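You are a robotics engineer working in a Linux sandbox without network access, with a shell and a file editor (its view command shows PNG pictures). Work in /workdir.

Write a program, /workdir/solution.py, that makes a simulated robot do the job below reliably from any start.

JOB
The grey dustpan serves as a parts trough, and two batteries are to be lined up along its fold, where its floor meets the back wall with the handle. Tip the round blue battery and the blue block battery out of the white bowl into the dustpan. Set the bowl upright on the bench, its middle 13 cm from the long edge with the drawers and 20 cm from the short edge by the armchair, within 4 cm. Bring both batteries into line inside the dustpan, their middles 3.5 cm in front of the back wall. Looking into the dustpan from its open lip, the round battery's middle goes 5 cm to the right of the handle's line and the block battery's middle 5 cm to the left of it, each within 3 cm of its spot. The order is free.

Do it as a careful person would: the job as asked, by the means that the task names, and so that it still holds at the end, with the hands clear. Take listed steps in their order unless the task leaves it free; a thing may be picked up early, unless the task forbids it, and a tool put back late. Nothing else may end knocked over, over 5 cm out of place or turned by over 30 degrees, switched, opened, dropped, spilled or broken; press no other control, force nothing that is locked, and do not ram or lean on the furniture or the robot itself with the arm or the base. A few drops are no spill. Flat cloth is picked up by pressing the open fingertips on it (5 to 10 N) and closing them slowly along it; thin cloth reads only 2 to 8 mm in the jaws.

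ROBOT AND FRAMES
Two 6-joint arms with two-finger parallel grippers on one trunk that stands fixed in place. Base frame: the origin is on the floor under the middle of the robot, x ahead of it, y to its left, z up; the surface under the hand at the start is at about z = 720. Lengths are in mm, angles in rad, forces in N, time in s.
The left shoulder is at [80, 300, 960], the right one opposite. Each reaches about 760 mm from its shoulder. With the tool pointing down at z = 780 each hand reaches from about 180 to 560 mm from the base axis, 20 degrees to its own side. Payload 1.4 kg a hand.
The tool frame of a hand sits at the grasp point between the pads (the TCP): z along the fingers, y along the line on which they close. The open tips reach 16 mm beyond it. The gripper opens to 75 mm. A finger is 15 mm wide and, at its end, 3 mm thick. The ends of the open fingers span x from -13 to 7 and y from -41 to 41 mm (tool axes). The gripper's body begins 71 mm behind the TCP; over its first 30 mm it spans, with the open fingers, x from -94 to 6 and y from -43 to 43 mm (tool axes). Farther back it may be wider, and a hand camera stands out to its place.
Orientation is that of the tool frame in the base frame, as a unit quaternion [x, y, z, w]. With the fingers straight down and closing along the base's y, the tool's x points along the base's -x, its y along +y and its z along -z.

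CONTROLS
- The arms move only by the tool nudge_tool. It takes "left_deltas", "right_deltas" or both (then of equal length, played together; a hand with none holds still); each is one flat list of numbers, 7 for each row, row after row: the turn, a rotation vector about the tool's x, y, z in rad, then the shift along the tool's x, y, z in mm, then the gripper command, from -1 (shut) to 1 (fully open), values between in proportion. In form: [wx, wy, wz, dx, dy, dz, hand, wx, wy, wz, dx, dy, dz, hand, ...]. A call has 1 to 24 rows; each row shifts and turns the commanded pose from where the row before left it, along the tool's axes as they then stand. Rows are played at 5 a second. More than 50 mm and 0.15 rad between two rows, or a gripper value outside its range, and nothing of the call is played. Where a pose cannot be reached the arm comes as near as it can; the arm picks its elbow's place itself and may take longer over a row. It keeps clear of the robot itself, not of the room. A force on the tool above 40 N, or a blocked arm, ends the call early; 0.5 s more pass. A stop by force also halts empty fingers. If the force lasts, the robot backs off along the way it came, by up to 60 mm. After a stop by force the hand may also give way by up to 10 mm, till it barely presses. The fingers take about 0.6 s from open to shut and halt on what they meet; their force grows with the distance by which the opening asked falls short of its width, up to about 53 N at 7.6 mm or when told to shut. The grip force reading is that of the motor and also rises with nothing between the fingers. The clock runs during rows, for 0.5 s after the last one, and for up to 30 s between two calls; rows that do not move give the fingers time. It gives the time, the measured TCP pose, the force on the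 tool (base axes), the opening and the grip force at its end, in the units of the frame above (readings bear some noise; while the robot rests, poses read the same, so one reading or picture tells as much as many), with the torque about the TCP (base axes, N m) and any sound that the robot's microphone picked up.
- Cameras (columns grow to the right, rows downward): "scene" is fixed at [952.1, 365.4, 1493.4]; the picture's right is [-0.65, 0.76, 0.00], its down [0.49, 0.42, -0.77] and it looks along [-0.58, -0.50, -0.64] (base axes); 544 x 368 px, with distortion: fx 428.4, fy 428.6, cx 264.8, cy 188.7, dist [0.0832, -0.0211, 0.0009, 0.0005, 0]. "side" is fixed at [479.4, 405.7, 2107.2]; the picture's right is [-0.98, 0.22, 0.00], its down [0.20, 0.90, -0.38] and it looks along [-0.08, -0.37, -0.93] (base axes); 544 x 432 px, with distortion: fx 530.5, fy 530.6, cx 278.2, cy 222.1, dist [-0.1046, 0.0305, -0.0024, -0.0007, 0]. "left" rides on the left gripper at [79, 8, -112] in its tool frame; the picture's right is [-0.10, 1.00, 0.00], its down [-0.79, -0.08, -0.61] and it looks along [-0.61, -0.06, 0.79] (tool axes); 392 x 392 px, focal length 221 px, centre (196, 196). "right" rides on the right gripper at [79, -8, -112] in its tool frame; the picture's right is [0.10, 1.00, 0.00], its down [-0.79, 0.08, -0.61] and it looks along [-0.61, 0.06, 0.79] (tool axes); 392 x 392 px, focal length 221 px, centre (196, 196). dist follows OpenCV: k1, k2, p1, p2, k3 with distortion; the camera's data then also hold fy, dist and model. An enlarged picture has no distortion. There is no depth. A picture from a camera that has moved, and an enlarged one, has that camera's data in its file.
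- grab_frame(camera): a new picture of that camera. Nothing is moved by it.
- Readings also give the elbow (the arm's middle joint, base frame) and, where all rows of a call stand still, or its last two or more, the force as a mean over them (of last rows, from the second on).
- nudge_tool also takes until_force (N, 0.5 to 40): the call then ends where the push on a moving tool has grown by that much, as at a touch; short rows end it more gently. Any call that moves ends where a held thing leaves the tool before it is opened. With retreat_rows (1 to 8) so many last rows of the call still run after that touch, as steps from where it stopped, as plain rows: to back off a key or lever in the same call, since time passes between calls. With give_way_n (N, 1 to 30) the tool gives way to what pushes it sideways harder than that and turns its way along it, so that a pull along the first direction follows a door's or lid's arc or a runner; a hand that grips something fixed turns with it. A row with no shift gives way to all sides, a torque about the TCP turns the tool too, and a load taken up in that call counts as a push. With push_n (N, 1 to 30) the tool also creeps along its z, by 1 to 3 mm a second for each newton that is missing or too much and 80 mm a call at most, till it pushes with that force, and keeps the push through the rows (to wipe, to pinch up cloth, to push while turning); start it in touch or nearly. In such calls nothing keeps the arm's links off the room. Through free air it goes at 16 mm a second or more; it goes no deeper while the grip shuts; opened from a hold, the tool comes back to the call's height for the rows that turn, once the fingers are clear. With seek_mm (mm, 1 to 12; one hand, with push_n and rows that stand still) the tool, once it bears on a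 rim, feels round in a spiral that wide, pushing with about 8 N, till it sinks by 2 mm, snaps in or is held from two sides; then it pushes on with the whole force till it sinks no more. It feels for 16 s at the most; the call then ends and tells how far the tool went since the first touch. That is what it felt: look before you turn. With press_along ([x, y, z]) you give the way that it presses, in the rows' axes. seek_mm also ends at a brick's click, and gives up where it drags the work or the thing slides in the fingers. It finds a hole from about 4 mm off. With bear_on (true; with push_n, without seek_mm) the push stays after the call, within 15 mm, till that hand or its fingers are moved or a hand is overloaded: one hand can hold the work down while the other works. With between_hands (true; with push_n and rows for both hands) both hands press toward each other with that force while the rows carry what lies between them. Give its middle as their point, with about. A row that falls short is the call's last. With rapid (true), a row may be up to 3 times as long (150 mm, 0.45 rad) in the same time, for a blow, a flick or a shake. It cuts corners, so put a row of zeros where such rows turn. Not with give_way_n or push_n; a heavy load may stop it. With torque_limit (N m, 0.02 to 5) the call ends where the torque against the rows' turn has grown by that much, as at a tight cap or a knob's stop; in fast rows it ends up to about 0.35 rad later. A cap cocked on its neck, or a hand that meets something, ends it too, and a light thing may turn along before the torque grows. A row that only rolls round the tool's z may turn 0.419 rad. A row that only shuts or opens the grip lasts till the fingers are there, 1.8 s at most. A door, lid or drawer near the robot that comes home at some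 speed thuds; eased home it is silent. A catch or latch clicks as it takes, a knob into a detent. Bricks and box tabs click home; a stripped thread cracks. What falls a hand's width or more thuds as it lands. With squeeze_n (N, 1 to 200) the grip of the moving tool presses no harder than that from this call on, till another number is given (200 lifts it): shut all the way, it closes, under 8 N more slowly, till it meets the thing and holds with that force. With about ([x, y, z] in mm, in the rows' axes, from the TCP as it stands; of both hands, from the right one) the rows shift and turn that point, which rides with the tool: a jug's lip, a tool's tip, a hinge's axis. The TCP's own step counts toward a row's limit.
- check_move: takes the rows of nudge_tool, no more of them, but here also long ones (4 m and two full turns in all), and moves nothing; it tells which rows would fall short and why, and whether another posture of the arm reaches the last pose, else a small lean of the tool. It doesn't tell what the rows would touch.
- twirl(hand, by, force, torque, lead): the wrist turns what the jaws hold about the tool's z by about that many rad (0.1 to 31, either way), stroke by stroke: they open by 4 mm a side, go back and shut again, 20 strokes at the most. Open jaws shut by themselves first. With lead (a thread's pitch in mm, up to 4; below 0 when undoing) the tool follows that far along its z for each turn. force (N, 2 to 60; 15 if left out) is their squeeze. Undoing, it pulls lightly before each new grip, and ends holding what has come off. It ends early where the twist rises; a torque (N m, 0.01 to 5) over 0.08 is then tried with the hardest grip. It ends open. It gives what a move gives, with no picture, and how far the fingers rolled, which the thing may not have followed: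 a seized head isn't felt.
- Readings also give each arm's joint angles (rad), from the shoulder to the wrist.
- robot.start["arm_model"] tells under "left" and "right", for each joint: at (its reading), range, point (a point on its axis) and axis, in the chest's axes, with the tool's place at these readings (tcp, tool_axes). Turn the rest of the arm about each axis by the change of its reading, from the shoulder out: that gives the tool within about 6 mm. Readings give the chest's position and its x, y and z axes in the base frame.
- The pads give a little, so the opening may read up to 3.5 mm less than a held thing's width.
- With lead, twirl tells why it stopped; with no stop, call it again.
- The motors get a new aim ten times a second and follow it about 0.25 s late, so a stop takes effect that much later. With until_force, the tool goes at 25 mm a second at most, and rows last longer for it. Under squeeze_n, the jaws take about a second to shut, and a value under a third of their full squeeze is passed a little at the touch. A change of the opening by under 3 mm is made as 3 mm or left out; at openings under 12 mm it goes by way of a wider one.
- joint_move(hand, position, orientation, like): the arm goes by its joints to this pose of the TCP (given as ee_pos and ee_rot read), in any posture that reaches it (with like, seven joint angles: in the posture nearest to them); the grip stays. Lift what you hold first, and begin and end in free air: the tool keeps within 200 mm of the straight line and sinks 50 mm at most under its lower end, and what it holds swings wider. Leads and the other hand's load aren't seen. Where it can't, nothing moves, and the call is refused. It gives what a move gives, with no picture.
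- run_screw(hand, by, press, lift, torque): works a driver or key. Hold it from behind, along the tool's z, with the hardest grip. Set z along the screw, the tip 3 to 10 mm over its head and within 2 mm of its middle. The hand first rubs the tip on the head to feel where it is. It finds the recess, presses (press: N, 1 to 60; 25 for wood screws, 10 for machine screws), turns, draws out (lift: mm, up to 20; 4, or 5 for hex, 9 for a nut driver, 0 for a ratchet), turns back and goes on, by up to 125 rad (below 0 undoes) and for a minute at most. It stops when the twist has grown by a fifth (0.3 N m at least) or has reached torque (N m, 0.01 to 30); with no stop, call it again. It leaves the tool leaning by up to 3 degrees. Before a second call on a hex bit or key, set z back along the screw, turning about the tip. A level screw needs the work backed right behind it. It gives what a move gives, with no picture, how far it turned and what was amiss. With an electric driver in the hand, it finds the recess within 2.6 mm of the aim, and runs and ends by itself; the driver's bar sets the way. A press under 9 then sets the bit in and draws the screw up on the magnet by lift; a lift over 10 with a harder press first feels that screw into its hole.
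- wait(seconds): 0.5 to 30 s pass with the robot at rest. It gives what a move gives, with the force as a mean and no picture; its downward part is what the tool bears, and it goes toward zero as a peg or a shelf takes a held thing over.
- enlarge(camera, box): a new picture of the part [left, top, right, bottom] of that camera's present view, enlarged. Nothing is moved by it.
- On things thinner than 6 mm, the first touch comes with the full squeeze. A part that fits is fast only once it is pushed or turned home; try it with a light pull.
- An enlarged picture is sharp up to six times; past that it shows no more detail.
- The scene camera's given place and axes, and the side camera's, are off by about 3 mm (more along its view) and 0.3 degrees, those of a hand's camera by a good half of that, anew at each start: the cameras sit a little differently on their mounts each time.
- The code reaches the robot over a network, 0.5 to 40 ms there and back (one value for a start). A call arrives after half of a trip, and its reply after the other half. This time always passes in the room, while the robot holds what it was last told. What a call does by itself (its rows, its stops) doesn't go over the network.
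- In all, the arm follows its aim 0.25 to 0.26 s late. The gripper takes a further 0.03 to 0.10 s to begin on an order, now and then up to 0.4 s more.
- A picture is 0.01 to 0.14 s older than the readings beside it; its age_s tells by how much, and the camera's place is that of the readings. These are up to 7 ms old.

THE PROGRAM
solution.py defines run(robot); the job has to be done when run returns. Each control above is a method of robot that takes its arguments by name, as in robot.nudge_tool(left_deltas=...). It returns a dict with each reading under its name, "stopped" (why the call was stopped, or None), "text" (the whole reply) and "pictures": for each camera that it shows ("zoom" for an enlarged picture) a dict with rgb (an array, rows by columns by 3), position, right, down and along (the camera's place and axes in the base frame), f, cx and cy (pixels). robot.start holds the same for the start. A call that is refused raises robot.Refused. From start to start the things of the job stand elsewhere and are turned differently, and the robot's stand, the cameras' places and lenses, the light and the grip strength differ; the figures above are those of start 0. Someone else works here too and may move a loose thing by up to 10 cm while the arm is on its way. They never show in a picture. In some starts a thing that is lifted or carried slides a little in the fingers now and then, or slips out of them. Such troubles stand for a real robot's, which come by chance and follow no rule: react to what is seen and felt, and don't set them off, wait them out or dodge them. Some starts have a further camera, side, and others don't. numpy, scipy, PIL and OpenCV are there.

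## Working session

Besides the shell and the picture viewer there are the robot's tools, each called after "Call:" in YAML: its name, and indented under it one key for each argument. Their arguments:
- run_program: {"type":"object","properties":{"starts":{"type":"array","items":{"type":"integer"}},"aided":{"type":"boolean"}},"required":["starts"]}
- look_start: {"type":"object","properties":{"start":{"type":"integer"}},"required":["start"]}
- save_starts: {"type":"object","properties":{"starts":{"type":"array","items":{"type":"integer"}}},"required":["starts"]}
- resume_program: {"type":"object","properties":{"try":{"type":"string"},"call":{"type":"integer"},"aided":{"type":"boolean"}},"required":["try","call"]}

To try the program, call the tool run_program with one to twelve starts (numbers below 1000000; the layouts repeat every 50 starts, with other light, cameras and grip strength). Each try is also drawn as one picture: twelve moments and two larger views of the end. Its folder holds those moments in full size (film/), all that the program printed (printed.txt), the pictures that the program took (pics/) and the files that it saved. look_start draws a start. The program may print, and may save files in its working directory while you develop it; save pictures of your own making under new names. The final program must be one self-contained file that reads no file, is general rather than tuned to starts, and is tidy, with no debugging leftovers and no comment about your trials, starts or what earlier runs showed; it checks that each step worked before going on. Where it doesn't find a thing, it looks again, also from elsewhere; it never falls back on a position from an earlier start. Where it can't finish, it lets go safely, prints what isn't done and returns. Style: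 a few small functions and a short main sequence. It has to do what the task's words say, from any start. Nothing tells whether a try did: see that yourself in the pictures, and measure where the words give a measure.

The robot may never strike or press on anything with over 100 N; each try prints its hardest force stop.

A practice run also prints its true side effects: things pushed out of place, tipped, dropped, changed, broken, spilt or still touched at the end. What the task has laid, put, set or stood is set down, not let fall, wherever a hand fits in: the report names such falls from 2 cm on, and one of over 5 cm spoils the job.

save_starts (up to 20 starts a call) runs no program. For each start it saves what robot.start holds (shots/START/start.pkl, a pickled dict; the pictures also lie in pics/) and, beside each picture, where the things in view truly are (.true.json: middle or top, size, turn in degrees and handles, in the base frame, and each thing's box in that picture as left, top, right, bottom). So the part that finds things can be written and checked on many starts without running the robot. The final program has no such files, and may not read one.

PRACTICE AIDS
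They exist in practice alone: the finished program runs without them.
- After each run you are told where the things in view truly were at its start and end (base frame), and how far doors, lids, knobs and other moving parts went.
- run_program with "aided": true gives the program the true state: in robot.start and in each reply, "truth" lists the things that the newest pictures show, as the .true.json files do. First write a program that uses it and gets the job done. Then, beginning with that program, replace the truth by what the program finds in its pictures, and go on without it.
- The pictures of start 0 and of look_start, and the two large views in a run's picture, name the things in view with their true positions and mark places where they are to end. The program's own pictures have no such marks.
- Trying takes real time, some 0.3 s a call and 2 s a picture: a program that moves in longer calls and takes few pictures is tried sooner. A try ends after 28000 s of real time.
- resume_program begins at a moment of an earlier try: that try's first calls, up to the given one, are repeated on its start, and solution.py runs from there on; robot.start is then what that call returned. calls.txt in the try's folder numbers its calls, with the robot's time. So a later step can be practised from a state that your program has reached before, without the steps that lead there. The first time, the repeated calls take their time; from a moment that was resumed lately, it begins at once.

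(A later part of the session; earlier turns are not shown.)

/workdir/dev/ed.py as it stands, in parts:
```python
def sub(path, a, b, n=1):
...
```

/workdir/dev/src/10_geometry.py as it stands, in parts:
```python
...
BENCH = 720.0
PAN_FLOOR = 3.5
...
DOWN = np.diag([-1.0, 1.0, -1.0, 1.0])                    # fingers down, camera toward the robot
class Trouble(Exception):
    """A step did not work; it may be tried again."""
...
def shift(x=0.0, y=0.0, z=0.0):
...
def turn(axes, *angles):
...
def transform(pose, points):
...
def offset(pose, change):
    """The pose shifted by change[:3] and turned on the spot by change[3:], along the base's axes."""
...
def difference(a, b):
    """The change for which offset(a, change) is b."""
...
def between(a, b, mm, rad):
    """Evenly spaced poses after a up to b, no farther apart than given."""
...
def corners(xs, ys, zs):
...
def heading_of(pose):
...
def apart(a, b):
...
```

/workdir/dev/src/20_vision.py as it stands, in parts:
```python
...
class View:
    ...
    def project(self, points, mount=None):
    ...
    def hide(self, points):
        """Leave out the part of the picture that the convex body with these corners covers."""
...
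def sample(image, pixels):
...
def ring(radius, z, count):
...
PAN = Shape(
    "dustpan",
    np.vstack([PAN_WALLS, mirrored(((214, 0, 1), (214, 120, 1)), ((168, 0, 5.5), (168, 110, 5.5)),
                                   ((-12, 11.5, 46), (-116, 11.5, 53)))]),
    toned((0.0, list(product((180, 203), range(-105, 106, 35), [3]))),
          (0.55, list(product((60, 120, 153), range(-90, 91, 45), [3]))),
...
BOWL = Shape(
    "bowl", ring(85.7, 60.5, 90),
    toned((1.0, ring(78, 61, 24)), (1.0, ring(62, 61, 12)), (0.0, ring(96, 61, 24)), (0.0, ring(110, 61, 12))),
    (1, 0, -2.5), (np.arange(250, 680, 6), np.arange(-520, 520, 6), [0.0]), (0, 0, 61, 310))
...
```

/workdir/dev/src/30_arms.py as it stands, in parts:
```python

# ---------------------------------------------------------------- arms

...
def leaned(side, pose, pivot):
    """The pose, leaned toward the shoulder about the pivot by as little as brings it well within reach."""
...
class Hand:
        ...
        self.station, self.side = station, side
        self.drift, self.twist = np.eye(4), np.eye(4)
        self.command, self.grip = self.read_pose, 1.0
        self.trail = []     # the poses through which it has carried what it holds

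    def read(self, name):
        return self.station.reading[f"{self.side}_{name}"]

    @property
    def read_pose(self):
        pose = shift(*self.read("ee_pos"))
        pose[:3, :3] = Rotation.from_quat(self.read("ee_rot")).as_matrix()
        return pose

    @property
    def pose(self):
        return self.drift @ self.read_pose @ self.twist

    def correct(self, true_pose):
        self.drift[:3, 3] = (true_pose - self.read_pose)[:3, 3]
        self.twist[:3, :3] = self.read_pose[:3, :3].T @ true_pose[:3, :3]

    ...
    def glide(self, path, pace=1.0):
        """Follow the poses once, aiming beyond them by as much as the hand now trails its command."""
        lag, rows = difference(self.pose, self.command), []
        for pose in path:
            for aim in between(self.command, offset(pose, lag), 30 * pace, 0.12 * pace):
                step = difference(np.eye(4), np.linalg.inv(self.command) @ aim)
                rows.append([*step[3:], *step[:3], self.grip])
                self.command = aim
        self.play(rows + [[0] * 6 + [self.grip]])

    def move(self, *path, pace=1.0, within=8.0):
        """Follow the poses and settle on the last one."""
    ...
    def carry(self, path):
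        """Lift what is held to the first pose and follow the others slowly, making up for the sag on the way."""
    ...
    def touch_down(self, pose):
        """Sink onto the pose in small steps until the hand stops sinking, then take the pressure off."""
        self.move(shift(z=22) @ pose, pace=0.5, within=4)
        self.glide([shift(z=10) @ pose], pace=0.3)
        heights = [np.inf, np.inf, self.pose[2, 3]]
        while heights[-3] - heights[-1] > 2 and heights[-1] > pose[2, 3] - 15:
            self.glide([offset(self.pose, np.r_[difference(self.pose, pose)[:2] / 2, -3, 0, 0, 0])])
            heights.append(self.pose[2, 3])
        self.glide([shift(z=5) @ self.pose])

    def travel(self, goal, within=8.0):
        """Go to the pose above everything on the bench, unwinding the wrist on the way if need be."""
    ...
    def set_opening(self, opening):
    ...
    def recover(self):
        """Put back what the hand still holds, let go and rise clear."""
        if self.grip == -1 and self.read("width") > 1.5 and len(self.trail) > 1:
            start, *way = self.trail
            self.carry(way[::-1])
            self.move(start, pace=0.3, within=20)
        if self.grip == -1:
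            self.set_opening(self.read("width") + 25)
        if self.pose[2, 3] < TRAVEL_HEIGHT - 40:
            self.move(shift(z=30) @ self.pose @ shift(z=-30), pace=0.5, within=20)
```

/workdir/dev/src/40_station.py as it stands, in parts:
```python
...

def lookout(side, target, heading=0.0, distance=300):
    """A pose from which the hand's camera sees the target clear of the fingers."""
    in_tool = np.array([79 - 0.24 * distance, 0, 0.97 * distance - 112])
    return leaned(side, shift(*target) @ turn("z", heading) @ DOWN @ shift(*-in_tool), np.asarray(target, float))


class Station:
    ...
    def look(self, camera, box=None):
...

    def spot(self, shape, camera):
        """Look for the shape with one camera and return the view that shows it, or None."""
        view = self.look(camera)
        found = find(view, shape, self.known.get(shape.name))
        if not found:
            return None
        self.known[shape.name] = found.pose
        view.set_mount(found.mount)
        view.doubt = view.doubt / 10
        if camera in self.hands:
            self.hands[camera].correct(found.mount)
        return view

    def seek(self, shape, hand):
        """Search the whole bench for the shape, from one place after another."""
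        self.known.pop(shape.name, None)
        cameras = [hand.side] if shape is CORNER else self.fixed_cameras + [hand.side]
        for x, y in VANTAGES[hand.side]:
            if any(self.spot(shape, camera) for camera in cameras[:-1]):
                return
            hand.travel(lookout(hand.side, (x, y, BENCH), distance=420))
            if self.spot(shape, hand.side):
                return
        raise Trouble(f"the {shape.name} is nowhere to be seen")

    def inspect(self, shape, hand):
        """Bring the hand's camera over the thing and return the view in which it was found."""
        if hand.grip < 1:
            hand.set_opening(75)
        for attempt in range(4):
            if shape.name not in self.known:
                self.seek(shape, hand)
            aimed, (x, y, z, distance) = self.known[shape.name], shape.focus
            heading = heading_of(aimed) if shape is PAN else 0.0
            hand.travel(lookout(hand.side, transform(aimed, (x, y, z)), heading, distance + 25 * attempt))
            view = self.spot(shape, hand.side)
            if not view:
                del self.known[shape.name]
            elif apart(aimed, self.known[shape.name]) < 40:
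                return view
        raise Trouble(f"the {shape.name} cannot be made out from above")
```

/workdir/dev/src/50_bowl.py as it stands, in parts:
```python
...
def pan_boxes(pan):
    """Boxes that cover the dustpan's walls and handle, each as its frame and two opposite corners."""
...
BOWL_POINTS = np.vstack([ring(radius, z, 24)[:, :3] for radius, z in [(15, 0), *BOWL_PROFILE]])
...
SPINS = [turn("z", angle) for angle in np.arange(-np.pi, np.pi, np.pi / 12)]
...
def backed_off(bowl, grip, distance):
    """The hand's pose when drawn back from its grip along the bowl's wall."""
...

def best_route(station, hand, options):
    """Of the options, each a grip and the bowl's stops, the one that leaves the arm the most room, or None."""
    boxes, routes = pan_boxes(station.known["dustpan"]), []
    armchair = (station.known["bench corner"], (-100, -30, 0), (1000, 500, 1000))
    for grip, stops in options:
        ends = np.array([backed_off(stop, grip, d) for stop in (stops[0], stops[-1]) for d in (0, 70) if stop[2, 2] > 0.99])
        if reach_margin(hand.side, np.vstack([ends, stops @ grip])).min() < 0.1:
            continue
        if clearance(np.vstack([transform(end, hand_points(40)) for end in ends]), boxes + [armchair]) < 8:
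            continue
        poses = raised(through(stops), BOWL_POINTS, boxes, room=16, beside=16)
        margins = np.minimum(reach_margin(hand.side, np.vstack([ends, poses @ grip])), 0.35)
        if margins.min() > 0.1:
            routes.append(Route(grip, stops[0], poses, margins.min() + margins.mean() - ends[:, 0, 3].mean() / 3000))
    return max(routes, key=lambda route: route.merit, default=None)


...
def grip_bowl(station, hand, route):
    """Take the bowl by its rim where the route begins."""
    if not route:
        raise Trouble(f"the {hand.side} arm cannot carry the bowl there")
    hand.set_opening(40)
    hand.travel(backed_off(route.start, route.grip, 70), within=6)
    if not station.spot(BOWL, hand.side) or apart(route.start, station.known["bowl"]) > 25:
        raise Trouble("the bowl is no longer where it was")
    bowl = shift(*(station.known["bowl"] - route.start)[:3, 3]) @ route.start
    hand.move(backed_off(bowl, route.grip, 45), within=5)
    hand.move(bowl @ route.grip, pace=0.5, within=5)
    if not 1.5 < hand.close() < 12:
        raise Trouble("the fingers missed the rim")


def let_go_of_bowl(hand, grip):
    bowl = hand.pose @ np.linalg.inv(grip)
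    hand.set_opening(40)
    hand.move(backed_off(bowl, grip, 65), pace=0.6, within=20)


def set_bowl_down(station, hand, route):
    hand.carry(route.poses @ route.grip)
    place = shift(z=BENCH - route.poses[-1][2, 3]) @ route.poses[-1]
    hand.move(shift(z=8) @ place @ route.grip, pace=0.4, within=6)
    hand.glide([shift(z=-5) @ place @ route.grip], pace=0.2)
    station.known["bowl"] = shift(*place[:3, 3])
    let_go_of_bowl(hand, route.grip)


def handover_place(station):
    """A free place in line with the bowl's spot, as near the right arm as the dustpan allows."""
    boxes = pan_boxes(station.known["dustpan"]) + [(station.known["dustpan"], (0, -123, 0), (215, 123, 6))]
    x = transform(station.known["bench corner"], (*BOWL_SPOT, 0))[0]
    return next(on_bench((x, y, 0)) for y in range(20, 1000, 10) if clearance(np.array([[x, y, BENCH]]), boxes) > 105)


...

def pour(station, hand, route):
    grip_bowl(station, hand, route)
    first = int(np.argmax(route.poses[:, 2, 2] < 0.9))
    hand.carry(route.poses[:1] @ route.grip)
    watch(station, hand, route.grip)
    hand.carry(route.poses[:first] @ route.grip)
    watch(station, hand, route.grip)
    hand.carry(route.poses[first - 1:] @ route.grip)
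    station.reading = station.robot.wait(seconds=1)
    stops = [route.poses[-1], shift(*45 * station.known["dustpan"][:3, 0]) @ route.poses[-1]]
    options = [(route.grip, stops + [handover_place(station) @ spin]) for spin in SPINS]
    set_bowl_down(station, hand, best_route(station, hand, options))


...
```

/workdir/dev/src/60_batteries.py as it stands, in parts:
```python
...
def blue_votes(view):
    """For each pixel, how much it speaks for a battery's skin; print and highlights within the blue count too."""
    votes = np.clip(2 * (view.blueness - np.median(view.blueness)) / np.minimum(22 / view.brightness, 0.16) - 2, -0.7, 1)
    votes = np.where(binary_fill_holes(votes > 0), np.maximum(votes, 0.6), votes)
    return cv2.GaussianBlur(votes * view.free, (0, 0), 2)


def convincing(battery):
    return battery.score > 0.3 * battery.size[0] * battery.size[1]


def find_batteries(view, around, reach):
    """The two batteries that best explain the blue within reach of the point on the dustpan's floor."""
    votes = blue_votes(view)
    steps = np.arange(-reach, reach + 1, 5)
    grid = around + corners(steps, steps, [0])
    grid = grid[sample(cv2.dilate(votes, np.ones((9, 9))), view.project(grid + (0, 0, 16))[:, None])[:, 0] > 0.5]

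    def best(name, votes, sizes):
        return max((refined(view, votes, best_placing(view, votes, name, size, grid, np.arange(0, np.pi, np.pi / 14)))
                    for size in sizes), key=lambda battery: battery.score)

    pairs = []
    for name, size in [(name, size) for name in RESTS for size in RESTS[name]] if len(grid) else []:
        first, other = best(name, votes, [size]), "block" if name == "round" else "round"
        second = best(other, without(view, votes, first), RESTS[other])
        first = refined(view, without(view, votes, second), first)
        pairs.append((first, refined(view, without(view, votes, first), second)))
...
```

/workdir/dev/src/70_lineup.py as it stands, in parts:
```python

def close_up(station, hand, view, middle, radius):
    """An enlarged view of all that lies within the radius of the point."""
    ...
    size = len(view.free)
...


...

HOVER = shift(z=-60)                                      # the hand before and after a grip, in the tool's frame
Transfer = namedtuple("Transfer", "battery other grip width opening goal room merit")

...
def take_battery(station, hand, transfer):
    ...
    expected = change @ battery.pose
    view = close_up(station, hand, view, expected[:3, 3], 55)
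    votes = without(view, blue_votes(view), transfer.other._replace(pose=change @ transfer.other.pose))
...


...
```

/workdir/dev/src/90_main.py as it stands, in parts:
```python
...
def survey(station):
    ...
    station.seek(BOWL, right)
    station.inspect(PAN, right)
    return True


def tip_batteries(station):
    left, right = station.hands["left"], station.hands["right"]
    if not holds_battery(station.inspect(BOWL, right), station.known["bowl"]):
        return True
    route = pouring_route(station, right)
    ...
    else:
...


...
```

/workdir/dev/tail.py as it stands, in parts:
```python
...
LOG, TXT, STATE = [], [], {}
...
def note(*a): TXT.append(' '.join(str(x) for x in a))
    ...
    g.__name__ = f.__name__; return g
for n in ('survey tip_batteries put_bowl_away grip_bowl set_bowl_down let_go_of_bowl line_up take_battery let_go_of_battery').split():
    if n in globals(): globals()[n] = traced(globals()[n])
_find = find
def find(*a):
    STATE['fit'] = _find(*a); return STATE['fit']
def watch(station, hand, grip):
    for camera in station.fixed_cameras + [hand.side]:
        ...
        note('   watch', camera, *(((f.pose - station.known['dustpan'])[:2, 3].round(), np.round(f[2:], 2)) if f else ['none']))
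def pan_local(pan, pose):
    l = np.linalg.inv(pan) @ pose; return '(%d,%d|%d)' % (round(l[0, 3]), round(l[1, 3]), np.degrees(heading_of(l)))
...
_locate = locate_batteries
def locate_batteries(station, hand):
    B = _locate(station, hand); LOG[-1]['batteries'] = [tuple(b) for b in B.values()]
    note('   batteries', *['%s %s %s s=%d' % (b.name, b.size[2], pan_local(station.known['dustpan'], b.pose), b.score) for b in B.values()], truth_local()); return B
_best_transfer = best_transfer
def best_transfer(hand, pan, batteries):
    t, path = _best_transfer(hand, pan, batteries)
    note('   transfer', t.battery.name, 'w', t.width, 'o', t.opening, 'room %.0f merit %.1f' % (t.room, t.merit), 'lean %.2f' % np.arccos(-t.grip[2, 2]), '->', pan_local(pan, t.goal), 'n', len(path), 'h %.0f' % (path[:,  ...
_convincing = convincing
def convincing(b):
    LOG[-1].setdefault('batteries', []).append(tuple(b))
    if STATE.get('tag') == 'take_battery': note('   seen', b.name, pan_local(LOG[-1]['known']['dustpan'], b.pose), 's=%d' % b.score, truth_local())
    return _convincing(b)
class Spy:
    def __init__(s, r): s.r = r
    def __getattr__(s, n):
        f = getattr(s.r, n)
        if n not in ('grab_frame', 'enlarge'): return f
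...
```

View /workdir/dev/a.png

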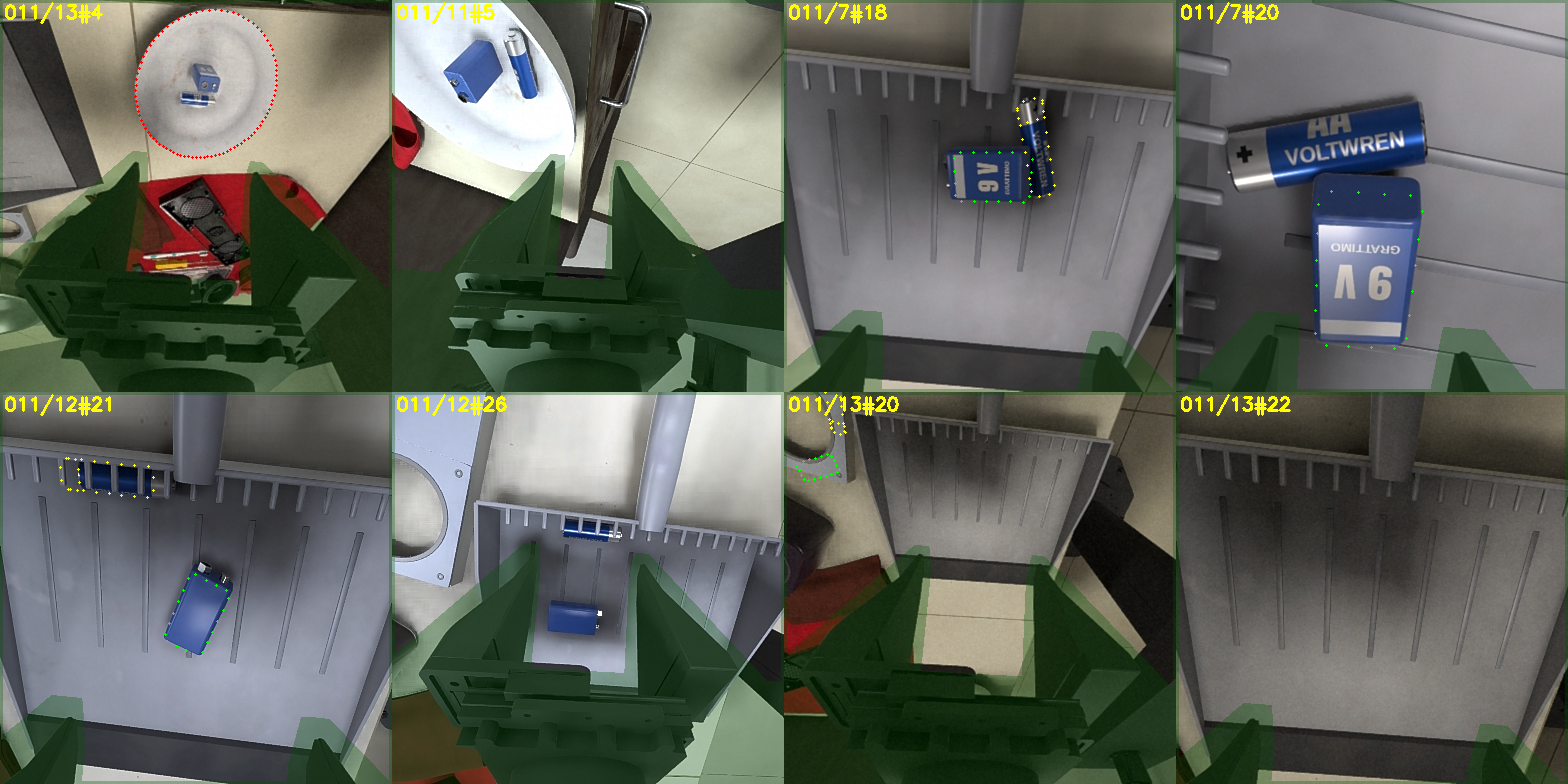

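```bash
cd /workdir/dev && python3 - <<'EOF'
from ed import sub
# ---- arms
sub('src/30_arms.py','''        lag, rows = difference(self.pose, self.command), []
        for pose in path:
            for aim in between(self.command, offset(pose, lag), 30 * pace, 0.12 * pace):
''','''        lag, rows = np.clip(self.lag, *LAG_LIMITS), []
        for pose in np.linalg.inv(self.drift) @ np.array(path) @ self.twist.T:
            for aim in between(self.command, offset(pose, lag), 30 * pace, 0.12 * pace):
''')
sub('src/30_arms.py','''    def correct(self''','''    @property
    def lag(self):
        return difference(self.read_pose, self.command)

    def correct(self''')
sub('src/30_arms.py','''WRIST = ''','''LAG_LIMITS = (-20, -20, -16, -0.15, -0.15, -0.15), (20, 20, 30, 0.15, 0.15, 0.15)   # more than this is a push
WRIST = ''')
sub('src/30_arms.py','''        heights = [np.inf, np.inf, self.pose[2, 3]]
        while heights[-3] - heights[-1] > 2 and heights[-1] > pose[2, 3] - 15:
            self.glide([offset(self.pose, np.r_[difference(self.pose, pose)[:2] / 2, -3, 0, 0, 0])])
            heights.append(self.pose[2, 3])
''','''        heights = [np.inf, self.pose[2, 3]]
        for _ in range(20):
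            self.glide([offset(self.pose, np.r_[difference(self.pose, pose)[:2] / 2, -3, 0, 0, 0])])
            heights.append(self.pose[2, 3])
            if heights[-3] - heights[-1] < 2 and self.lag[2] < -7:
                break
''')
sub('src/30_arms.py','''            self.move(start, pace=0.3, within=20)
''','''            self.touch_down(start)
''')
sub('src/30_arms.py','self.move(shift(z=30) @ self.pose @ shift(z=-30), pace=0.5, within=20)','self.move(self.pose @ HOVER, pace=0.5, within=20)')
sub('src/30_arms.py','''LAG_LIMITS''','''HOVER = shift(z=-60)                                      # the hand before and after a grip, in the tool's frame
LAG_LIMITS''')
sub('src/70_lineup.py','''HOVER = shift(z=-60)                                      # the hand before and after a grip, in the tool's frame
''','')
# ---- looking
sub('src/40_station.py','''def lookout(side, target, heading=0.0, distance=300):
    """A pose from which the hand's camera sees the target clear of the fingers."""
    in_tool = np.array([79 - 0.24 * distance, 0, 0.97 * distance - 112])
    return leaned(side, shift(*target) @ turn("z", heading) @ DOWN @ shift(*-in_tool), np.asarray(target, float))
''','''def lookout(side, target, distance):
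    """A pose from which the hand's camera looks down the target's z axis, clear of the fingers."""
    return leaned(side, target @ DOWN @ shift(0.24 * distance - 79, 0, 112 - 0.97 * distance), target[:3, 3])
''')
sub('src/40_station.py','lookout(hand.side, (x, y, BENCH), distance=420)','lookout(hand.side, shift(x, y, BENCH), 420)')
sub('src/40_station.py','''            heading = heading_of(aimed) if shape is PAN else 0.0
            hand.travel(lookout(hand.side, transform(aimed, (x, y, z)), heading, distance + 25 * attempt))
''','''            hand.travel(lookout(hand.side, aimed @ shift(x, y, z), distance + 25 * attempt))
''')
sub('src/40_station.py','''    def spot(self''','''    def close_up(self, hand, view, middle, radius):
        """An enlarged view of all that lies within the radius of the point."""
        pixels, size = view.project(middle + ring(radius, 0, 12)[:, :3]), len(view.free)
        half = min(np.ptp(pixels, axis=0).max(), size) / 2
        centre = np.clip((pixels.min(0) + pixels.max(0)) / 2, half, size - half)
        return self.look(hand.side, np.r_[centre - half, centre + half].astype(int).tolist())

    def spot(self''')
sub('src/40_station.py','''        self.known[shape.name] = found.pose
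''','''        self.known[shape.name] = shift(*found.pose[:3, 3]) if shape is BOWL else found.pose
''')
s=open('src/70_lineup.py').read(); a=s.index('def close_up'); b=s.index('# ------')
open('src/70_lineup.py','w').write(s[:a]+'''def locate_batteries(station, hand):
    """Both batteries, looked for from above, then under the comb on the back wall, then beyond the lip."""
    view, batteries = station.inspect(PAN, hand), {}
    for x, lean in ((95, 0), (95, 0.45), (200, 0)):
        middle = shift(x, 0, PAN_FLOOR)
        if not view:
            hand.travel(lookout(hand.side, station.known["dustpan"] @ middle @ turn("y", lean), 300))
            view = station.spot(PAN, hand.side) or station.look(hand.side)
        middle = station.known["dustpan"] @ middle
        view, batteries = None, batteries | find_batteries(station.close_up(hand, view, middle[:3, 3], 125), middle)
        if len(batteries) == 2:
            return batteries
    raise Trouble("a battery is not to be seen")


'''+s[b:])
sub('src/70_lineup.py','view = close_up(station, hand, view,','view = station.close_up(hand, view,')
sub('src/60_batteries.py','np.median(view.blueness)','np.percentile(view.blueness, 60)')
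sub('src/60_batteries.py','''def find_batteries(view, around, reach):
    """The two batteries that best explain the blue within reach of the point on the dustpan's floor."""
    votes = blue_votes(view)
    steps = np.arange(-reach, reach + 1, 5)
    grid = around + corners(steps, steps, [0])
''','''def find_batteries(view, middle):
    """The two batteries that best explain the blue in a square as wide as the dustpan."""
    votes, steps = blue_votes(view), np.arange(-115, 116, 5)
    grid = transform(middle, corners(steps, steps, [0]))
''')
sub('src/60_batteries.py','battery.score > 0.3 *','battery.score > 0.25 *')
# ---- bowl
sub('src/50_bowl.py','''def best_route(station, hand, options):''','''def best_route(station, hand, options, heaps=()):''')
sub('src/50_bowl.py','''    boxes, routes = pan_boxes(station.known["dustpan"]), []
''','''    boxes, routes = pan_boxes(station.known["dustpan"]) + list(heaps), []
''')
sub('src/50_bowl.py','''    hand.travel(backed_off(route.start, route.grip, 70), within=6)
    if not station.spot(BOWL, hand.side) or apart(route.start, station.known["bowl"]) > 25:
''','''    hand.travel(backed_off(route.start, route.grip, 70), within=6)
    view = station.spot(BOWL, hand.side)
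    if not view:
        hand.move(shift(z=50) @ hand.pose)
        view = station.spot(BOWL, hand.side)
    if not view or apart(route.start, station.known["bowl"]) > 25:
''')
s=open('src/50_bowl.py').read(); a=s.index('def let_go_of_bowl'); b=s.index('def handover_place')
s=s[:a]+'''def set_bowl_down(station, hand, route):
    if not route:
        raise Trouble("there is no place for the bowl")
    hand.carry(route.poses @ route.grip)
    place = shift(z=BENCH - route.poses[-1][2, 3]) @ route.poses[-1]
    hand.touch_down(place @ route.grip)
    station.known["bowl"] = shift(*place[:3, 3])
    hand.set_opening(40)
    hand.move(backed_off(hand.pose @ np.linalg.inv(route.grip), route.grip, 65), pace=0.6, within=20)


'''+s[b:]
a=s.index('def pour(')
s=s[:a]+'''def watch_pan(station, hand, grip):
    """Make sure, through the fixed cameras, that the dustpan has not been moved while the bowl is on its way."""
    pan = station.known["dustpan"]
    for camera in station.fixed_cameras:
        view = station.look(camera)
        view.hide(transform(hand.pose @ np.linalg.inv(grip), 1.1 * BOWL_POINTS))
        found = find(view, PAN, pan)
        if found and max(apart(pan @ shift(x), found.pose @ shift(x)) for x in (0, 150)) < 30:
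            return
        if found:
            station.known["dustpan"] = found.pose
    if station.known["dustpan"] is not pan:
        raise Trouble("the dustpan has been moved")


def pour(station, hand, route):
    """Tip the bowl out over the dustpan and set it down within reach of the left arm."""
    pan, last = station.known["dustpan"], route.poses[-1]
    grip_bowl(station, hand, route)
    for leg in np.split(route.poses @ route.grip, [1, np.argmax(route.poses[:, 2, 2] < 0.9)]):
        watch_pan(station, hand, route.grip)
        hand.carry(leg)
    station.reading = station.robot.wait(seconds=1)
    stops, batteries = [last, shift(*45 * pan[:3, 0]) @ last], (pan, (0, -120, 0), (165, 120, 17))
    options = [(route.grip, stops + [handover_place(station) @ spin]) for spin in SPINS]
    set_bowl_down(station, hand, best_route(station, hand, options, [batteries]))
'''
open('src/50_bowl.py','w').write(s)
sub('src/60_batteries.py','''def convincing(''','''def holds_battery(station, hand):
    view = station.inspect(BOWL, hand)
    inside = transform(station.known["bowl"], (0, 0, 15))
    view = station.close_up(hand, view, inside, 65)
    steps = np.arange(-60, 61, 3)
    points = np.array([point for point in corners(steps, steps, [0]) if np.linalg.norm(point) < 65])
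    return (sample(blue_votes(view), view.project(inside + points)[None]) > 0.7).sum() > 20


def convincing(''')
sub('src/90_main.py','''    station.inspect(PAN, right)
    return True
''','''    return True
''')
sub('src/90_main.py','''    if not holds_battery(station.inspect(BOWL, right), station.known["bowl"]):
''','''    station.inspect(PAN, right)
    if not holds_battery(station, right):
''')
s=open('tail.py').read(); a=s.index('def watch('); b=s.index('def pan_local')
s=s[:a]+'''_holds = holds_battery
def holds_battery(station, hand):
    r = _holds(station, hand); note('   holds', r); LOG[-1]['tag'] = 'holds'; return r
'''+s[b:]
s=s.replace('''    STATE['fit'] = _find(*a); return''','''    f = STATE['fit'] = _find(*a)
    if STATE.get('tag') == 'watch_pan': note('   watch', *(((f.pose - a[2])[:2, 3].round(), np.round(f[2:], 2)) if f else ['none']))
    return''').replace('set_bowl_down let_go_of_bowl','set_bowl_down watch_pan')
open('tail.py','w').write(s)
EOF
grep -n "def grip_bowl" -A22 src/50_bowl.py | head -30; ./build.sh
```

```text
89:def grip_bowl(station, hand, route):
90-    """Take the bowl by its rim where the route begins."""
91-    if not route:
92-        raise Trouble(f"the {hand.side} arm cannot carry the bowl there")
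93-    hand.set_opening(40)
94-    hand.travel(backed_off(route.start, route.grip, 70), within=6)
95-    view = station.spot(BOWL, hand.side)
96-    if not view:
97-        hand.move(shift(z=50) @ hand.pose)
98-        view = station.spot(BOWL, hand.side)
99-    if not view or apart(route.start, station.known["bowl"]) > 25:
100-        raise Trouble("the bowl is no longer where it was")
101-    bowl = shift(*(station.known["bowl"] - route.start)[:3, 3]) @ route.start
102-    hand.move(backed_off(bowl, route.grip, 45), within=5)
103-    hand.move(bowl @ route.grip, pace=0.5, within=5)
104-    if not 1.5 < hand.close() < 12:
105-        raise Trouble("the fingers missed the rim")
106-
107-
108-def set_bowl_down(station, hand, route):
109-    if not route:
110-        raise Trouble("there is no place for the bowl")
111-    hand.carry(route.poses @ route.grip)
1106 solution.py
```

Call:
run_program:
  starts: [13,16,17,18,19,20,21,22,23,24]
  aided: true

```text
start 13: the program ran to its end; ended at 242 s after 220 calls; force stops 0; side effects: none; picture: runs/012_start13/film.png
truly, at the start (base frame, mm): bowl middle [402.0, 80.0, 751.0], turned -96.0 degrees; dustpan middle [460.0, -258.0, 752.0], turned 90.0 degrees; aa battery middle [422.0, 77.0, 732.0], turned -96.0 degrees; dustpan top [460.0, -220.0, 725.0], turned 90.0 degrees; block battery middle [387.0, 82.0, 749.0], turned -96.0 degrees
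truly, at the end (base frame, mm): bowl middle [454.0, 276.0, 751.0], turned -106.0 degrees; dustpan middle [460.0, -258.0, 752.0], turned 90.0 degrees; aa battery middle [452.0, 276.0, 732.0], turned -100.0 degrees; dustpan top [460.0, -220.0, 725.0], turned 90.0 degrees; block battery middle [436.0, 282.0, 749.0], turned -101.0 degrees; speaker panel middle [642.0, -340.0, 732.0], turned -102.0 degrees; middle bench drawer middle [498.0, -295.0, 586.0], slid to 0.0 (shut 0.0, open 330.0)
truly, parts that move: middle bench drawer slides from 0 (shut) to 330 (open) mm: 0 at the start, 0 to 0 on the way, 0 at the end; left bench drawer slides from 0 (shut) to 330 (open) mm: 0 at the start, 0 to 0 on the way, 0 at the end
tip_batteries: the bowl is no longer where it was
tip_batteries: the bowl is no longer where it was
tip_batteries: the bowl is no longer where it was
tip_batteries: the bowl is no longer where it was
tip_batteries: the bowl is no longer where it was
tip_batteries: the bowl is no longer where it was
Not done: tip_batteries
line_up: a battery is not to be seen
line_up: a battery is not to be seen
line_up: a battery is not to be seen
line_up: a battery is not to be seen
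line_up: a battery is not to be seen
line_up: a battery is not to be seen
line_up: a battery is not to be seen
line_up: a battery is not to be seen
line_up: a battery is not to be seen
line_up: a battery is not to be seen
Not done: line up

start 16: the program ran to its end; ended at 221 s after 175 calls; force stops 0; side effects: none; picture: runs/012_start16/film.png
truly, at the start (base frame, mm): bowl middle [470.0, 108.0, 751.0], turned -106.0 degrees; dustpan middle [510.0, -208.0, 752.0], turned 90.0 degrees; aa battery middle [489.0, 102.0, 732.0], turned -106.0 degrees; dustpan top [510.0, -170.0, 725.0], turned 90.0 degrees; block battery middle [456.0, 112.0, 749.0], turned -106.0 degrees; speaker panel middle [692.0, -290.0, 732.0], turned -102.0 degrees; middle bench drawer middle [548.0, -245.0, 586.0], slid to 0.0 (shut 0.0, open 330.0); nail brush middle [440.0, -670.0, 737.0], turned -105.0 degrees; speaker cabinet middle [765.0, -108.0, 760.0], turned -122.0 degrees; sponge middle [550.0, -680.0, 736.0]
truly, at the end (base frame, mm): bowl middle [498.0, 327.0, 751.0], turned -57.0 degrees; dustpan middle [510.0, -208.0, 752.0], turned 90.0 degrees; aa battery middle [617.0, -193.0, 731.0], turned -103.0 degrees; dustpan top [510.0, -170.0, 725.0], turned 90.0 degrees; block battery middle [559.0, -218.0, 732.0], turned -91.0 degrees
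truly, parts that move: middle bench drawer slides from 0 (shut) to 330 (open) mm: 0 at the start, 0 to 0 on the way, 0 at the end; left bench drawer slides from 0 (shut) to 330 (open) mm: 0 at the start, 0 to 0 on the way, 0 at the end
line_up: there is no room to grip a battery
line_up: there is no room to grip a battery
line_up: there is no room to grip a battery
line_up: there is no room to grip a battery
line_up: there is no room to grip a battery
line_up: there is no room to grip a battery
line_up: there is no room to grip a battery
line_up: there is no room to grip a battery
line_up: there is no room to grip a battery
Not done: line up

start 17: the program ran to its end; ended at 207 s after 221 calls; force stops 0; side effects: none; picture: runs/012_start17/film.png
truly, at the start (base frame, mm): bowl middle [399.0, 196.0, 751.0], turned 86.0 degrees; dustpan middle [460.0, -208.0, 752.0], turned 90.0 degrees; aa battery middle [379.0, 198.0, 732.0], turned 86.0 degrees; dustpan top [460.0, -170.0, 725.0], turned 90.0 degrees; block battery middle [414.0, 195.0, 749.0], turned 86.0 degrees; speaker panel middle [642.0, -290.0, 732.0], turned -102.0 degrees; middle bench drawer middle [498.0, -245.0, 586.0], slid to 0.0 (shut 0.0, open 330.0); left bench drawer middle [498.0, 218.0, 586.0], slid to 0.0 (shut 0.0, open 330.0); speaker cabinet middle [715.0, -108.0, 760.0], turned -122.0 degrees; nail brush middle [390.0, -670.0, 737.0], turned -105.0 degrees; jar lid middle [786.0, -198.0, 786.0], turned -90.0 degrees; speaker housing middle [778.0, 205.0, 733.0], turned -150.0 degrees; jar middle [786.0, -198.0, 754.0], turned -90.0 degrees
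truly, at the end (base frame, mm): bowl middle [456.0, 335.0, 751.0], turned 117.0 degrees; dustpan middle [460.0, -208.0, 752.0], turned 90.0 degrees; aa battery middle [438.0, 327.0, 732.0], turned 114.0 degrees; dustpan top [460.0, -170.0, 725.0], turned 90.0 degrees; block battery middle [470.0, 341.0, 749.0], turned 114.0 degrees; speaker panel middle [642.0, -290.0, 732.0], turned -102.0 degrees; middle bench drawer middle [498.0, -245.0, 586.0], slid to 0.0 (shut 0.0, open 330.0); nail brush middle [390.0, -670.0, 737.0], turned -105.0 degrees; left bench drawer middle [498.0, 218.0, 586.0], slid to 0.0 (shut 0.0, open 330.0)
truly, parts that move: middle bench drawer slides from 0 (shut) to 330 (open) mm: 0 at the start, 0 to 0 on the way, 0 at the end; left bench drawer slides from 0 (shut) to 330 (open) mm: 0 at the start, 0 to 0 on the way, 0 at the end
tip_batteries: the bowl cannot be made out from above
tip_batteries: the bowl cannot be made out from above
tip_batteries: the bowl cannot be made out from above
tip_batteries: the bowl cannot be made out from above
tip_batteries: the bowl cannot be made out from above
tip_batteries: the bowl cannot be made out from above
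Not done: tip_batteries
line_up: a battery is not to be seen
line_up: a battery is not to be seen
line_up: a battery is not to be seen
line_up: a battery is not to be seen
line_up: a battery is not to be seen
line_up: a battery is not to be seen
line_up: a battery is not to be seen
line_up: a battery is not to be seen
line_up: a battery is not to be seen
line_up: a battery is not to be seen
Not done: line up

start 18: the program ran to its end; ended at 281 s after 229 calls; force stops 0; side effects: none; picture: runs/012_start18/film.png
truly, at the start (base frame, mm): bowl middle [393.0, -13.0, 751.0], turned 12.0 degrees; dustpan middle [460.0, -308.0, 752.0], turned 90.0 degrees; aa battery middle [389.0, 7.0, 732.0], turned 12.0 degrees; dustpan top [460.0, -270.0, 725.0], turned 90.0 degrees; block battery middle [396.0, -28.0, 749.0], turned 12.0 degrees
truly, at the end (base frame, mm): bowl middle [454.0, 221.0, 751.0], turned 18.0 degrees; dustpan middle [460.0, -308.0, 752.0], turned 90.0 degrees; aa battery middle [407.0, -315.0, 730.0], turned -178.0 degrees; dustpan top [460.0, -271.0, 725.0], turned 90.0 degrees; block battery middle [507.0, -316.0, 732.0], turned 90.0 degrees; speaker panel middle [642.0, -390.0, 732.0], turned -102.0 degrees; middle bench drawer middle [498.0, -345.0, 586.0], slid to 0.0 (shut 0.0, open 330.0)
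truly, parts that move: middle bench drawer slides from 0 (shut) to 330 (open) mm: 0 at the start, 0 to 0 on the way, 0 at the end; left bench drawer slides from 0 (shut) to 330 (open) mm: 0 at the start, 0 to 0 on the way, 0 at the end

start 19: the program ran to its end; ended at 291 s after 234 calls; force stops 0; side effects: none; picture: runs/012_start19/film.png
truly, at the start (base frame, mm): bowl middle [452.0, 118.0, 751.0], turned 78.0 degrees; dustpan middle [460.0, -258.0, 752.0], turned 90.0 degrees; aa battery middle [432.0, 122.0, 732.0], turned 78.0 degrees; dustpan top [460.0, -220.0, 725.0], turned 90.0 degrees; block battery middle [467.0, 115.0, 749.0], turned 78.0 degrees; speaker panel middle [642.0, -340.0, 732.0], turned -102.0 degrees; middle bench drawer middle [498.0, -295.0, 586.0], slid to 0.0 (shut 0.0, open 330.0); left bench drawer middle [498.0, 168.0, 586.0], slid to 0.0 (shut 0.0, open 330.0); speaker cabinet middle [715.0, -158.0, 760.0], turned -122.0 degrees; jar lid middle [786.0, -248.0, 786.0], turned -90.0 degrees; jar middle [786.0, -248.0, 754.0], turned -90.0 degrees; towel middle [703.0, -41.0, 730.0], its own corners [[802.0, 46.0, 724.0], [819.0, -102.0, 723.0], [607.0, -127.0, 723.0], [583.0, -28.0, 724.0]], 43% lying open; nail brush middle [390.0, -720.0, 737.0], turned -105.0 degrees; speaker housing middle [778.0, 155.0, 733.0], turned -150.0 degrees
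truly, at the end (base frame, mm): bowl middle [447.0, 307.0, 751.0], turned 117.0 degrees; dustpan middle [460.0, -258.0, 752.0], turned 90.0 degrees; aa battery middle [410.0, -268.0, 731.0], turned 0.0 degrees; dustpan top [460.0, -220.0, 725.0], turned 90.0 degrees; block battery middle [512.0, -268.0, 732.0], turned 90.0 degrees; speaker panel middle [642.0, -340.0, 732.0], turned -102.0 degrees; middle bench drawer middle [498.0, -295.0, 586.0], slid to 0.0 (shut 0.0, open 330.0); left bench drawer middle [498.0, 168.0, 586.0], slid to 0.0 (shut 0.0, open 330.0)
truly, parts that move: middle bench drawer slides from 0 (shut) to 330 (open) mm: 0 at the start, 0 to 0 on the way, 0 at the end; left bench drawer slides from 0 (shut) to 330 (open) mm: 0 at the start, 0 to 0 on the way, 0 at the end
put_bowl_away: the bowl is no longer where it was

start 20: the program ran to its end; ended at 447 s after 368 calls; force stops 0; side effects: none; picture: runs/012_start20/film.png
truly, at the start (base frame, mm): bowl middle [443.0, 87.0, 751.0], turned 8.0 degrees; dustpan middle [510.0, -208.0, 752.0], turned 90.0 degrees; aa battery middle [440.0, 107.0, 732.0], turned 8.0 degrees; dustpan top [510.0, -170.0, 725.0], turned 90.0 degrees; block battery middle [445.0, 72.0, 749.0], turned 8.0 degrees; speaker panel middle [692.0, -290.0, 732.0], turned -102.0 degrees; middle bench drawer middle [548.0, -245.0, 586.0], slid to 0.0 (shut 0.0, open 330.0); left bench drawer middle [548.0, 218.0, 586.0], slid to 0.0 (shut 0.0, open 330.0); nail brush middle [440.0, -670.0, 737.0], turned -105.0 degrees; speaker cabinet middle [765.0, -108.0, 760.0], turned -122.0 degrees; sponge middle [550.0, -680.0, 736.0]
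truly, at the end (base frame, mm): bowl middle [501.0, 331.0, 751.0], turned 18.0 degrees; dustpan middle [524.0, -204.0, 752.0], turned 91.0 degrees; aa battery middle [528.0, -226.0, 730.0], turned 30.0 degrees; dustpan top [523.0, -166.0, 725.0], turned 91.0 degrees; block battery middle [570.0, -156.0, 733.0], turned 92.0 degrees
truly, parts that move: middle bench drawer slides from 0 (shut) to 330 (open) mm: 0 at the start, 0 to 0 on the way, 0 at the end; left bench drawer slides from 0 (shut) to 330 (open) mm: 0 at the start, 0 to 0 on the way, 0 at the end
line_up: the fingers missed the round battery
line_up: the fingers missed the round battery
line_up: the fingers missed the round battery
line_up: the fingers missed the round battery
line_up: the round battery is no longer where it was
line_up: the round battery is no longer where it was
line_up: the fingers missed the round battery
line_up: the fingers missed the round battery
line_up: the round battery is no longer where it was
Not done: line up

start 21: the program ran to its end; ended at 334 s after 279 calls; force stops 0; side effects: none; picture: runs/012_start21/film.png
truly, at the start (base frame, mm): bowl middle [464.0, 110.0, 751.0], turned 0.0 degrees; dustpan middle [460.0, -258.0, 752.0], turned 90.0 degrees; aa battery middle [464.0, 130.0, 732.0], turned 0.0 degrees; dustpan top [460.0, -220.0, 725.0], turned 90.0 degrees; block battery middle [464.0, 95.0, 749.0], turned 0.0 degrees
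truly, at the end (base frame, mm): bowl middle [448.0, 291.0, 751.0], turned 15.0 degrees; dustpan middle [461.0, -258.0, 752.0], turned 90.0 degrees; aa battery middle [409.0, -266.0, 730.0], turned 179.0 degrees; dustpan top [461.0, -220.0, 725.0], turned 90.0 degrees; block battery middle [504.0, -265.0, 737.0], turned 90.0 degrees; speaker panel middle [642.0, -340.0, 732.0], turned -102.0 degrees; middle bench drawer middle [498.0, -295.0, 586.0], slid to 0.0 (shut 0.0, open 330.0)
truly, parts that move: middle bench drawer slides from 0 (shut) to 330 (open) mm: 0 at the start, 0 to 0 on the way, 0 at the end; left bench drawer slides from 0 (shut) to 330 (open) mm: 0 at the start, 0 to 0 on the way, 0 at the end

start 22: the program ran to its end; ended at 246 s after 198 calls; force stops 0; side effects: none; picture: runs/012_start22/film.png
truly, at the start (base frame, mm): bowl middle [422.0, 42.0, 751.0], turned 84.0 degrees; dustpan middle [460.0, -308.0, 752.0], turned 90.0 degrees; aa battery middle [402.0, 44.0, 732.0], turned 84.0 degrees; dustpan top [460.0, -270.0, 725.0], turned 90.0 degrees; block battery middle [437.0, 40.0, 749.0], turned 84.0 degrees
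truly, at the end (base frame, mm): bowl middle [446.0, 226.0, 751.0], turned 76.0 degrees; dustpan middle [460.0, -308.0, 752.0], turned 90.0 degrees; aa battery middle [401.0, -310.0, 730.0], turned 0.0 degrees; dustpan top [460.0, -270.0, 725.0], turned 90.0 degrees; block battery middle [505.0, -314.0, 732.0], turned 90.0 degrees; speaker panel middle [642.0, -390.0, 732.0], turned -102.0 degrees; middle bench drawer middle [498.0, -345.0, 586.0], slid to 0.0 (shut 0.0, open 330.0)
truly, parts that move: middle bench drawer slides from 0 (shut) to 330 (open) mm: 0 at the start, 0 to 0 on the way, 0 at the end; left bench drawer slides from 0 (shut) to 330 (open) mm: 0 at the start, 0 to 0 on the way, 0 at the end

start 23: the program ran to its end; ended at 241 s after 197 calls; force stops 0; side effects: none; picture: runs/012_start23/film.png
truly, at the start (base frame, mm): bowl middle [463.0, 175.0, 751.0], turned 119.0 degrees; dustpan middle [510.0, -208.0, 752.0], turned 90.0 degrees; aa battery middle [445.0, 166.0, 732.0], turned 119.0 degrees; dustpan top [510.0, -170.0, 725.0], turned 90.0 degrees; block battery middle [476.0, 182.0, 749.0], turned 119.0 degrees; speaker panel middle [692.0, -290.0, 732.0], turned -102.0 degrees; middle bench drawer middle [548.0, -245.0, 586.0], slid to 0.0 (shut 0.0, open 330.0); nail brush middle [440.0, -670.0, 737.0], turned -105.0 degrees; sponge middle [550.0, -680.0, 736.0]; speaker cabinet middle [765.0, -108.0, 760.0], turned -122.0 degrees
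truly, at the end (base frame, mm): bowl middle [502.0, 325.0, 751.0], turned 155.0 degrees; dustpan middle [509.0, -208.0, 752.0], turned 90.0 degrees; aa battery middle [456.0, -213.0, 731.0], turned -1.0 degrees; dustpan top [509.0, -170.0, 725.0], turned 90.0 degrees; block battery middle [561.0, -214.0, 732.0], turned -92.0 degrees
truly, parts that move: middle bench drawer slides from 0 (shut) to 330 (open) mm: 0 at the start, 0 to 0 on the way, 0 at the end; left bench drawer slides from 0 (shut) to 330 (open) mm: 0 at the start, 0 to 0 on the way, 0 at the end

start 24: the program ran to its end; ended at 481 s after 402 calls; force stops 5, the hardest at 45 N; side effects: none; picture: runs/012_start24/film.png
truly, at the start (base frame, mm): bowl middle [390.0, 73.0, 751.0], turned -92.0 degrees; dustpan middle [410.0, -208.0, 752.0], turned 90.0 degrees; aa battery middle [410.0, 72.0, 732.0], turned -92.0 degrees; dustpan top [410.0, -170.0, 725.0], turned 90.0 degrees; block battery middle [375.0, 74.0, 749.0], turned -92.0 degrees; speaker panel middle [592.0, -290.0, 732.0], turned -102.0 degrees; middle bench drawer middle [448.0, -245.0, 586.0], slid to 0.0 (shut 0.0, open 330.0); left bench drawer middle [448.0, 218.0, 586.0], slid to 0.0 (shut 0.0, open 330.0); speaker cabinet middle [665.0, -108.0, 760.0], turned -122.0 degrees; jar lid middle [736.0, -198.0, 786.0], turned -90.0 degrees; speaker housing middle [728.0, 205.0, 733.0], turned -150.0 degrees; jar middle [736.0, -198.0, 754.0], turned -90.0 degrees; nail brush middle [340.0, -670.0, 737.0], turned -105.0 degrees; sponge middle [450.0, -680.0, 736.0]; towel middle [653.0, 9.0, 730.0], its own corners [[752.0, 96.0, 724.0], [769.0, -52.0, 723.0], [557.0, -77.0, 723.0], [533.0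, 22.0, 724.0]], 43% lying open; work cloth middle [793.0, 270.0, 721.0], its own corners [[687.0, 370.0, 722.0], [539.0, 6.0, 721.0], [919.0, -75.0, 721.0], [1084.0, 494.0, 721.0]], 98% lying open
truly, at the end (base frame, mm): bowl middle [409.0, 334.0, 751.0], turned -66.0 degrees; dustpan middle [397.0, -199.0, 752.0], turned 88.0 degrees; aa battery middle [299.0, -210.0, 731.0], turned 114.0 degrees; dustpan top [398.0, -161.0, 725.0], turned 88.0 degrees; block battery middle [446.0, -208.0, 732.0], turned -91.0 degrees; speaker panel middle [592.0, -290.0, 732.0], turned -102.0 degrees; middle bench drawer middle [448.0, -245.0, 586.0], slid to 0.0 (shut 0.0, open 330.0); left bench drawer middle [448.0, 218.0, 586.0], slid to 0.0 (shut 0.0, open 330.0); nail brush middle [340.0, -670.0, 737.0], turned -105.0 degrees
truly, parts that move: middle bench drawer slides from 0 (shut) to 330 (open) mm: 0 at the start, 0 to 0 on the way, 0 at the end; left bench drawer slides from 0 (shut) to 330 (open) mm: 0 at the start, 0 to 0 on the way, 0 at the end
line_up: stopped in row 3 (right hand): the force on the tool passed its limit at 41 N (the readings are from after the stop); the commanded pose is now the measured one
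line_up: stopped in row 3 (right hand): the force on the tool passed its limit at 43 N (the readings are from after the stop); the commanded pose is now the measured one
line_up: stopped in row 1 (right hand): the force on the tool passed its limit at 40 N (the readings are from after the stop); the commanded pose is now the measured one
line_up: the fingers missed the round battery
line_up: stopped in row 3 (right hand): the force on the tool passed its limit at 41 N (the readings are from after the stop); the commanded pose is now the measured one
line_up: stopped in row 3 (right hand): the force on the tool passed its limit at 45 N (the readings are from after the stop); the commanded pose is now the measured one
Not done: line up
```

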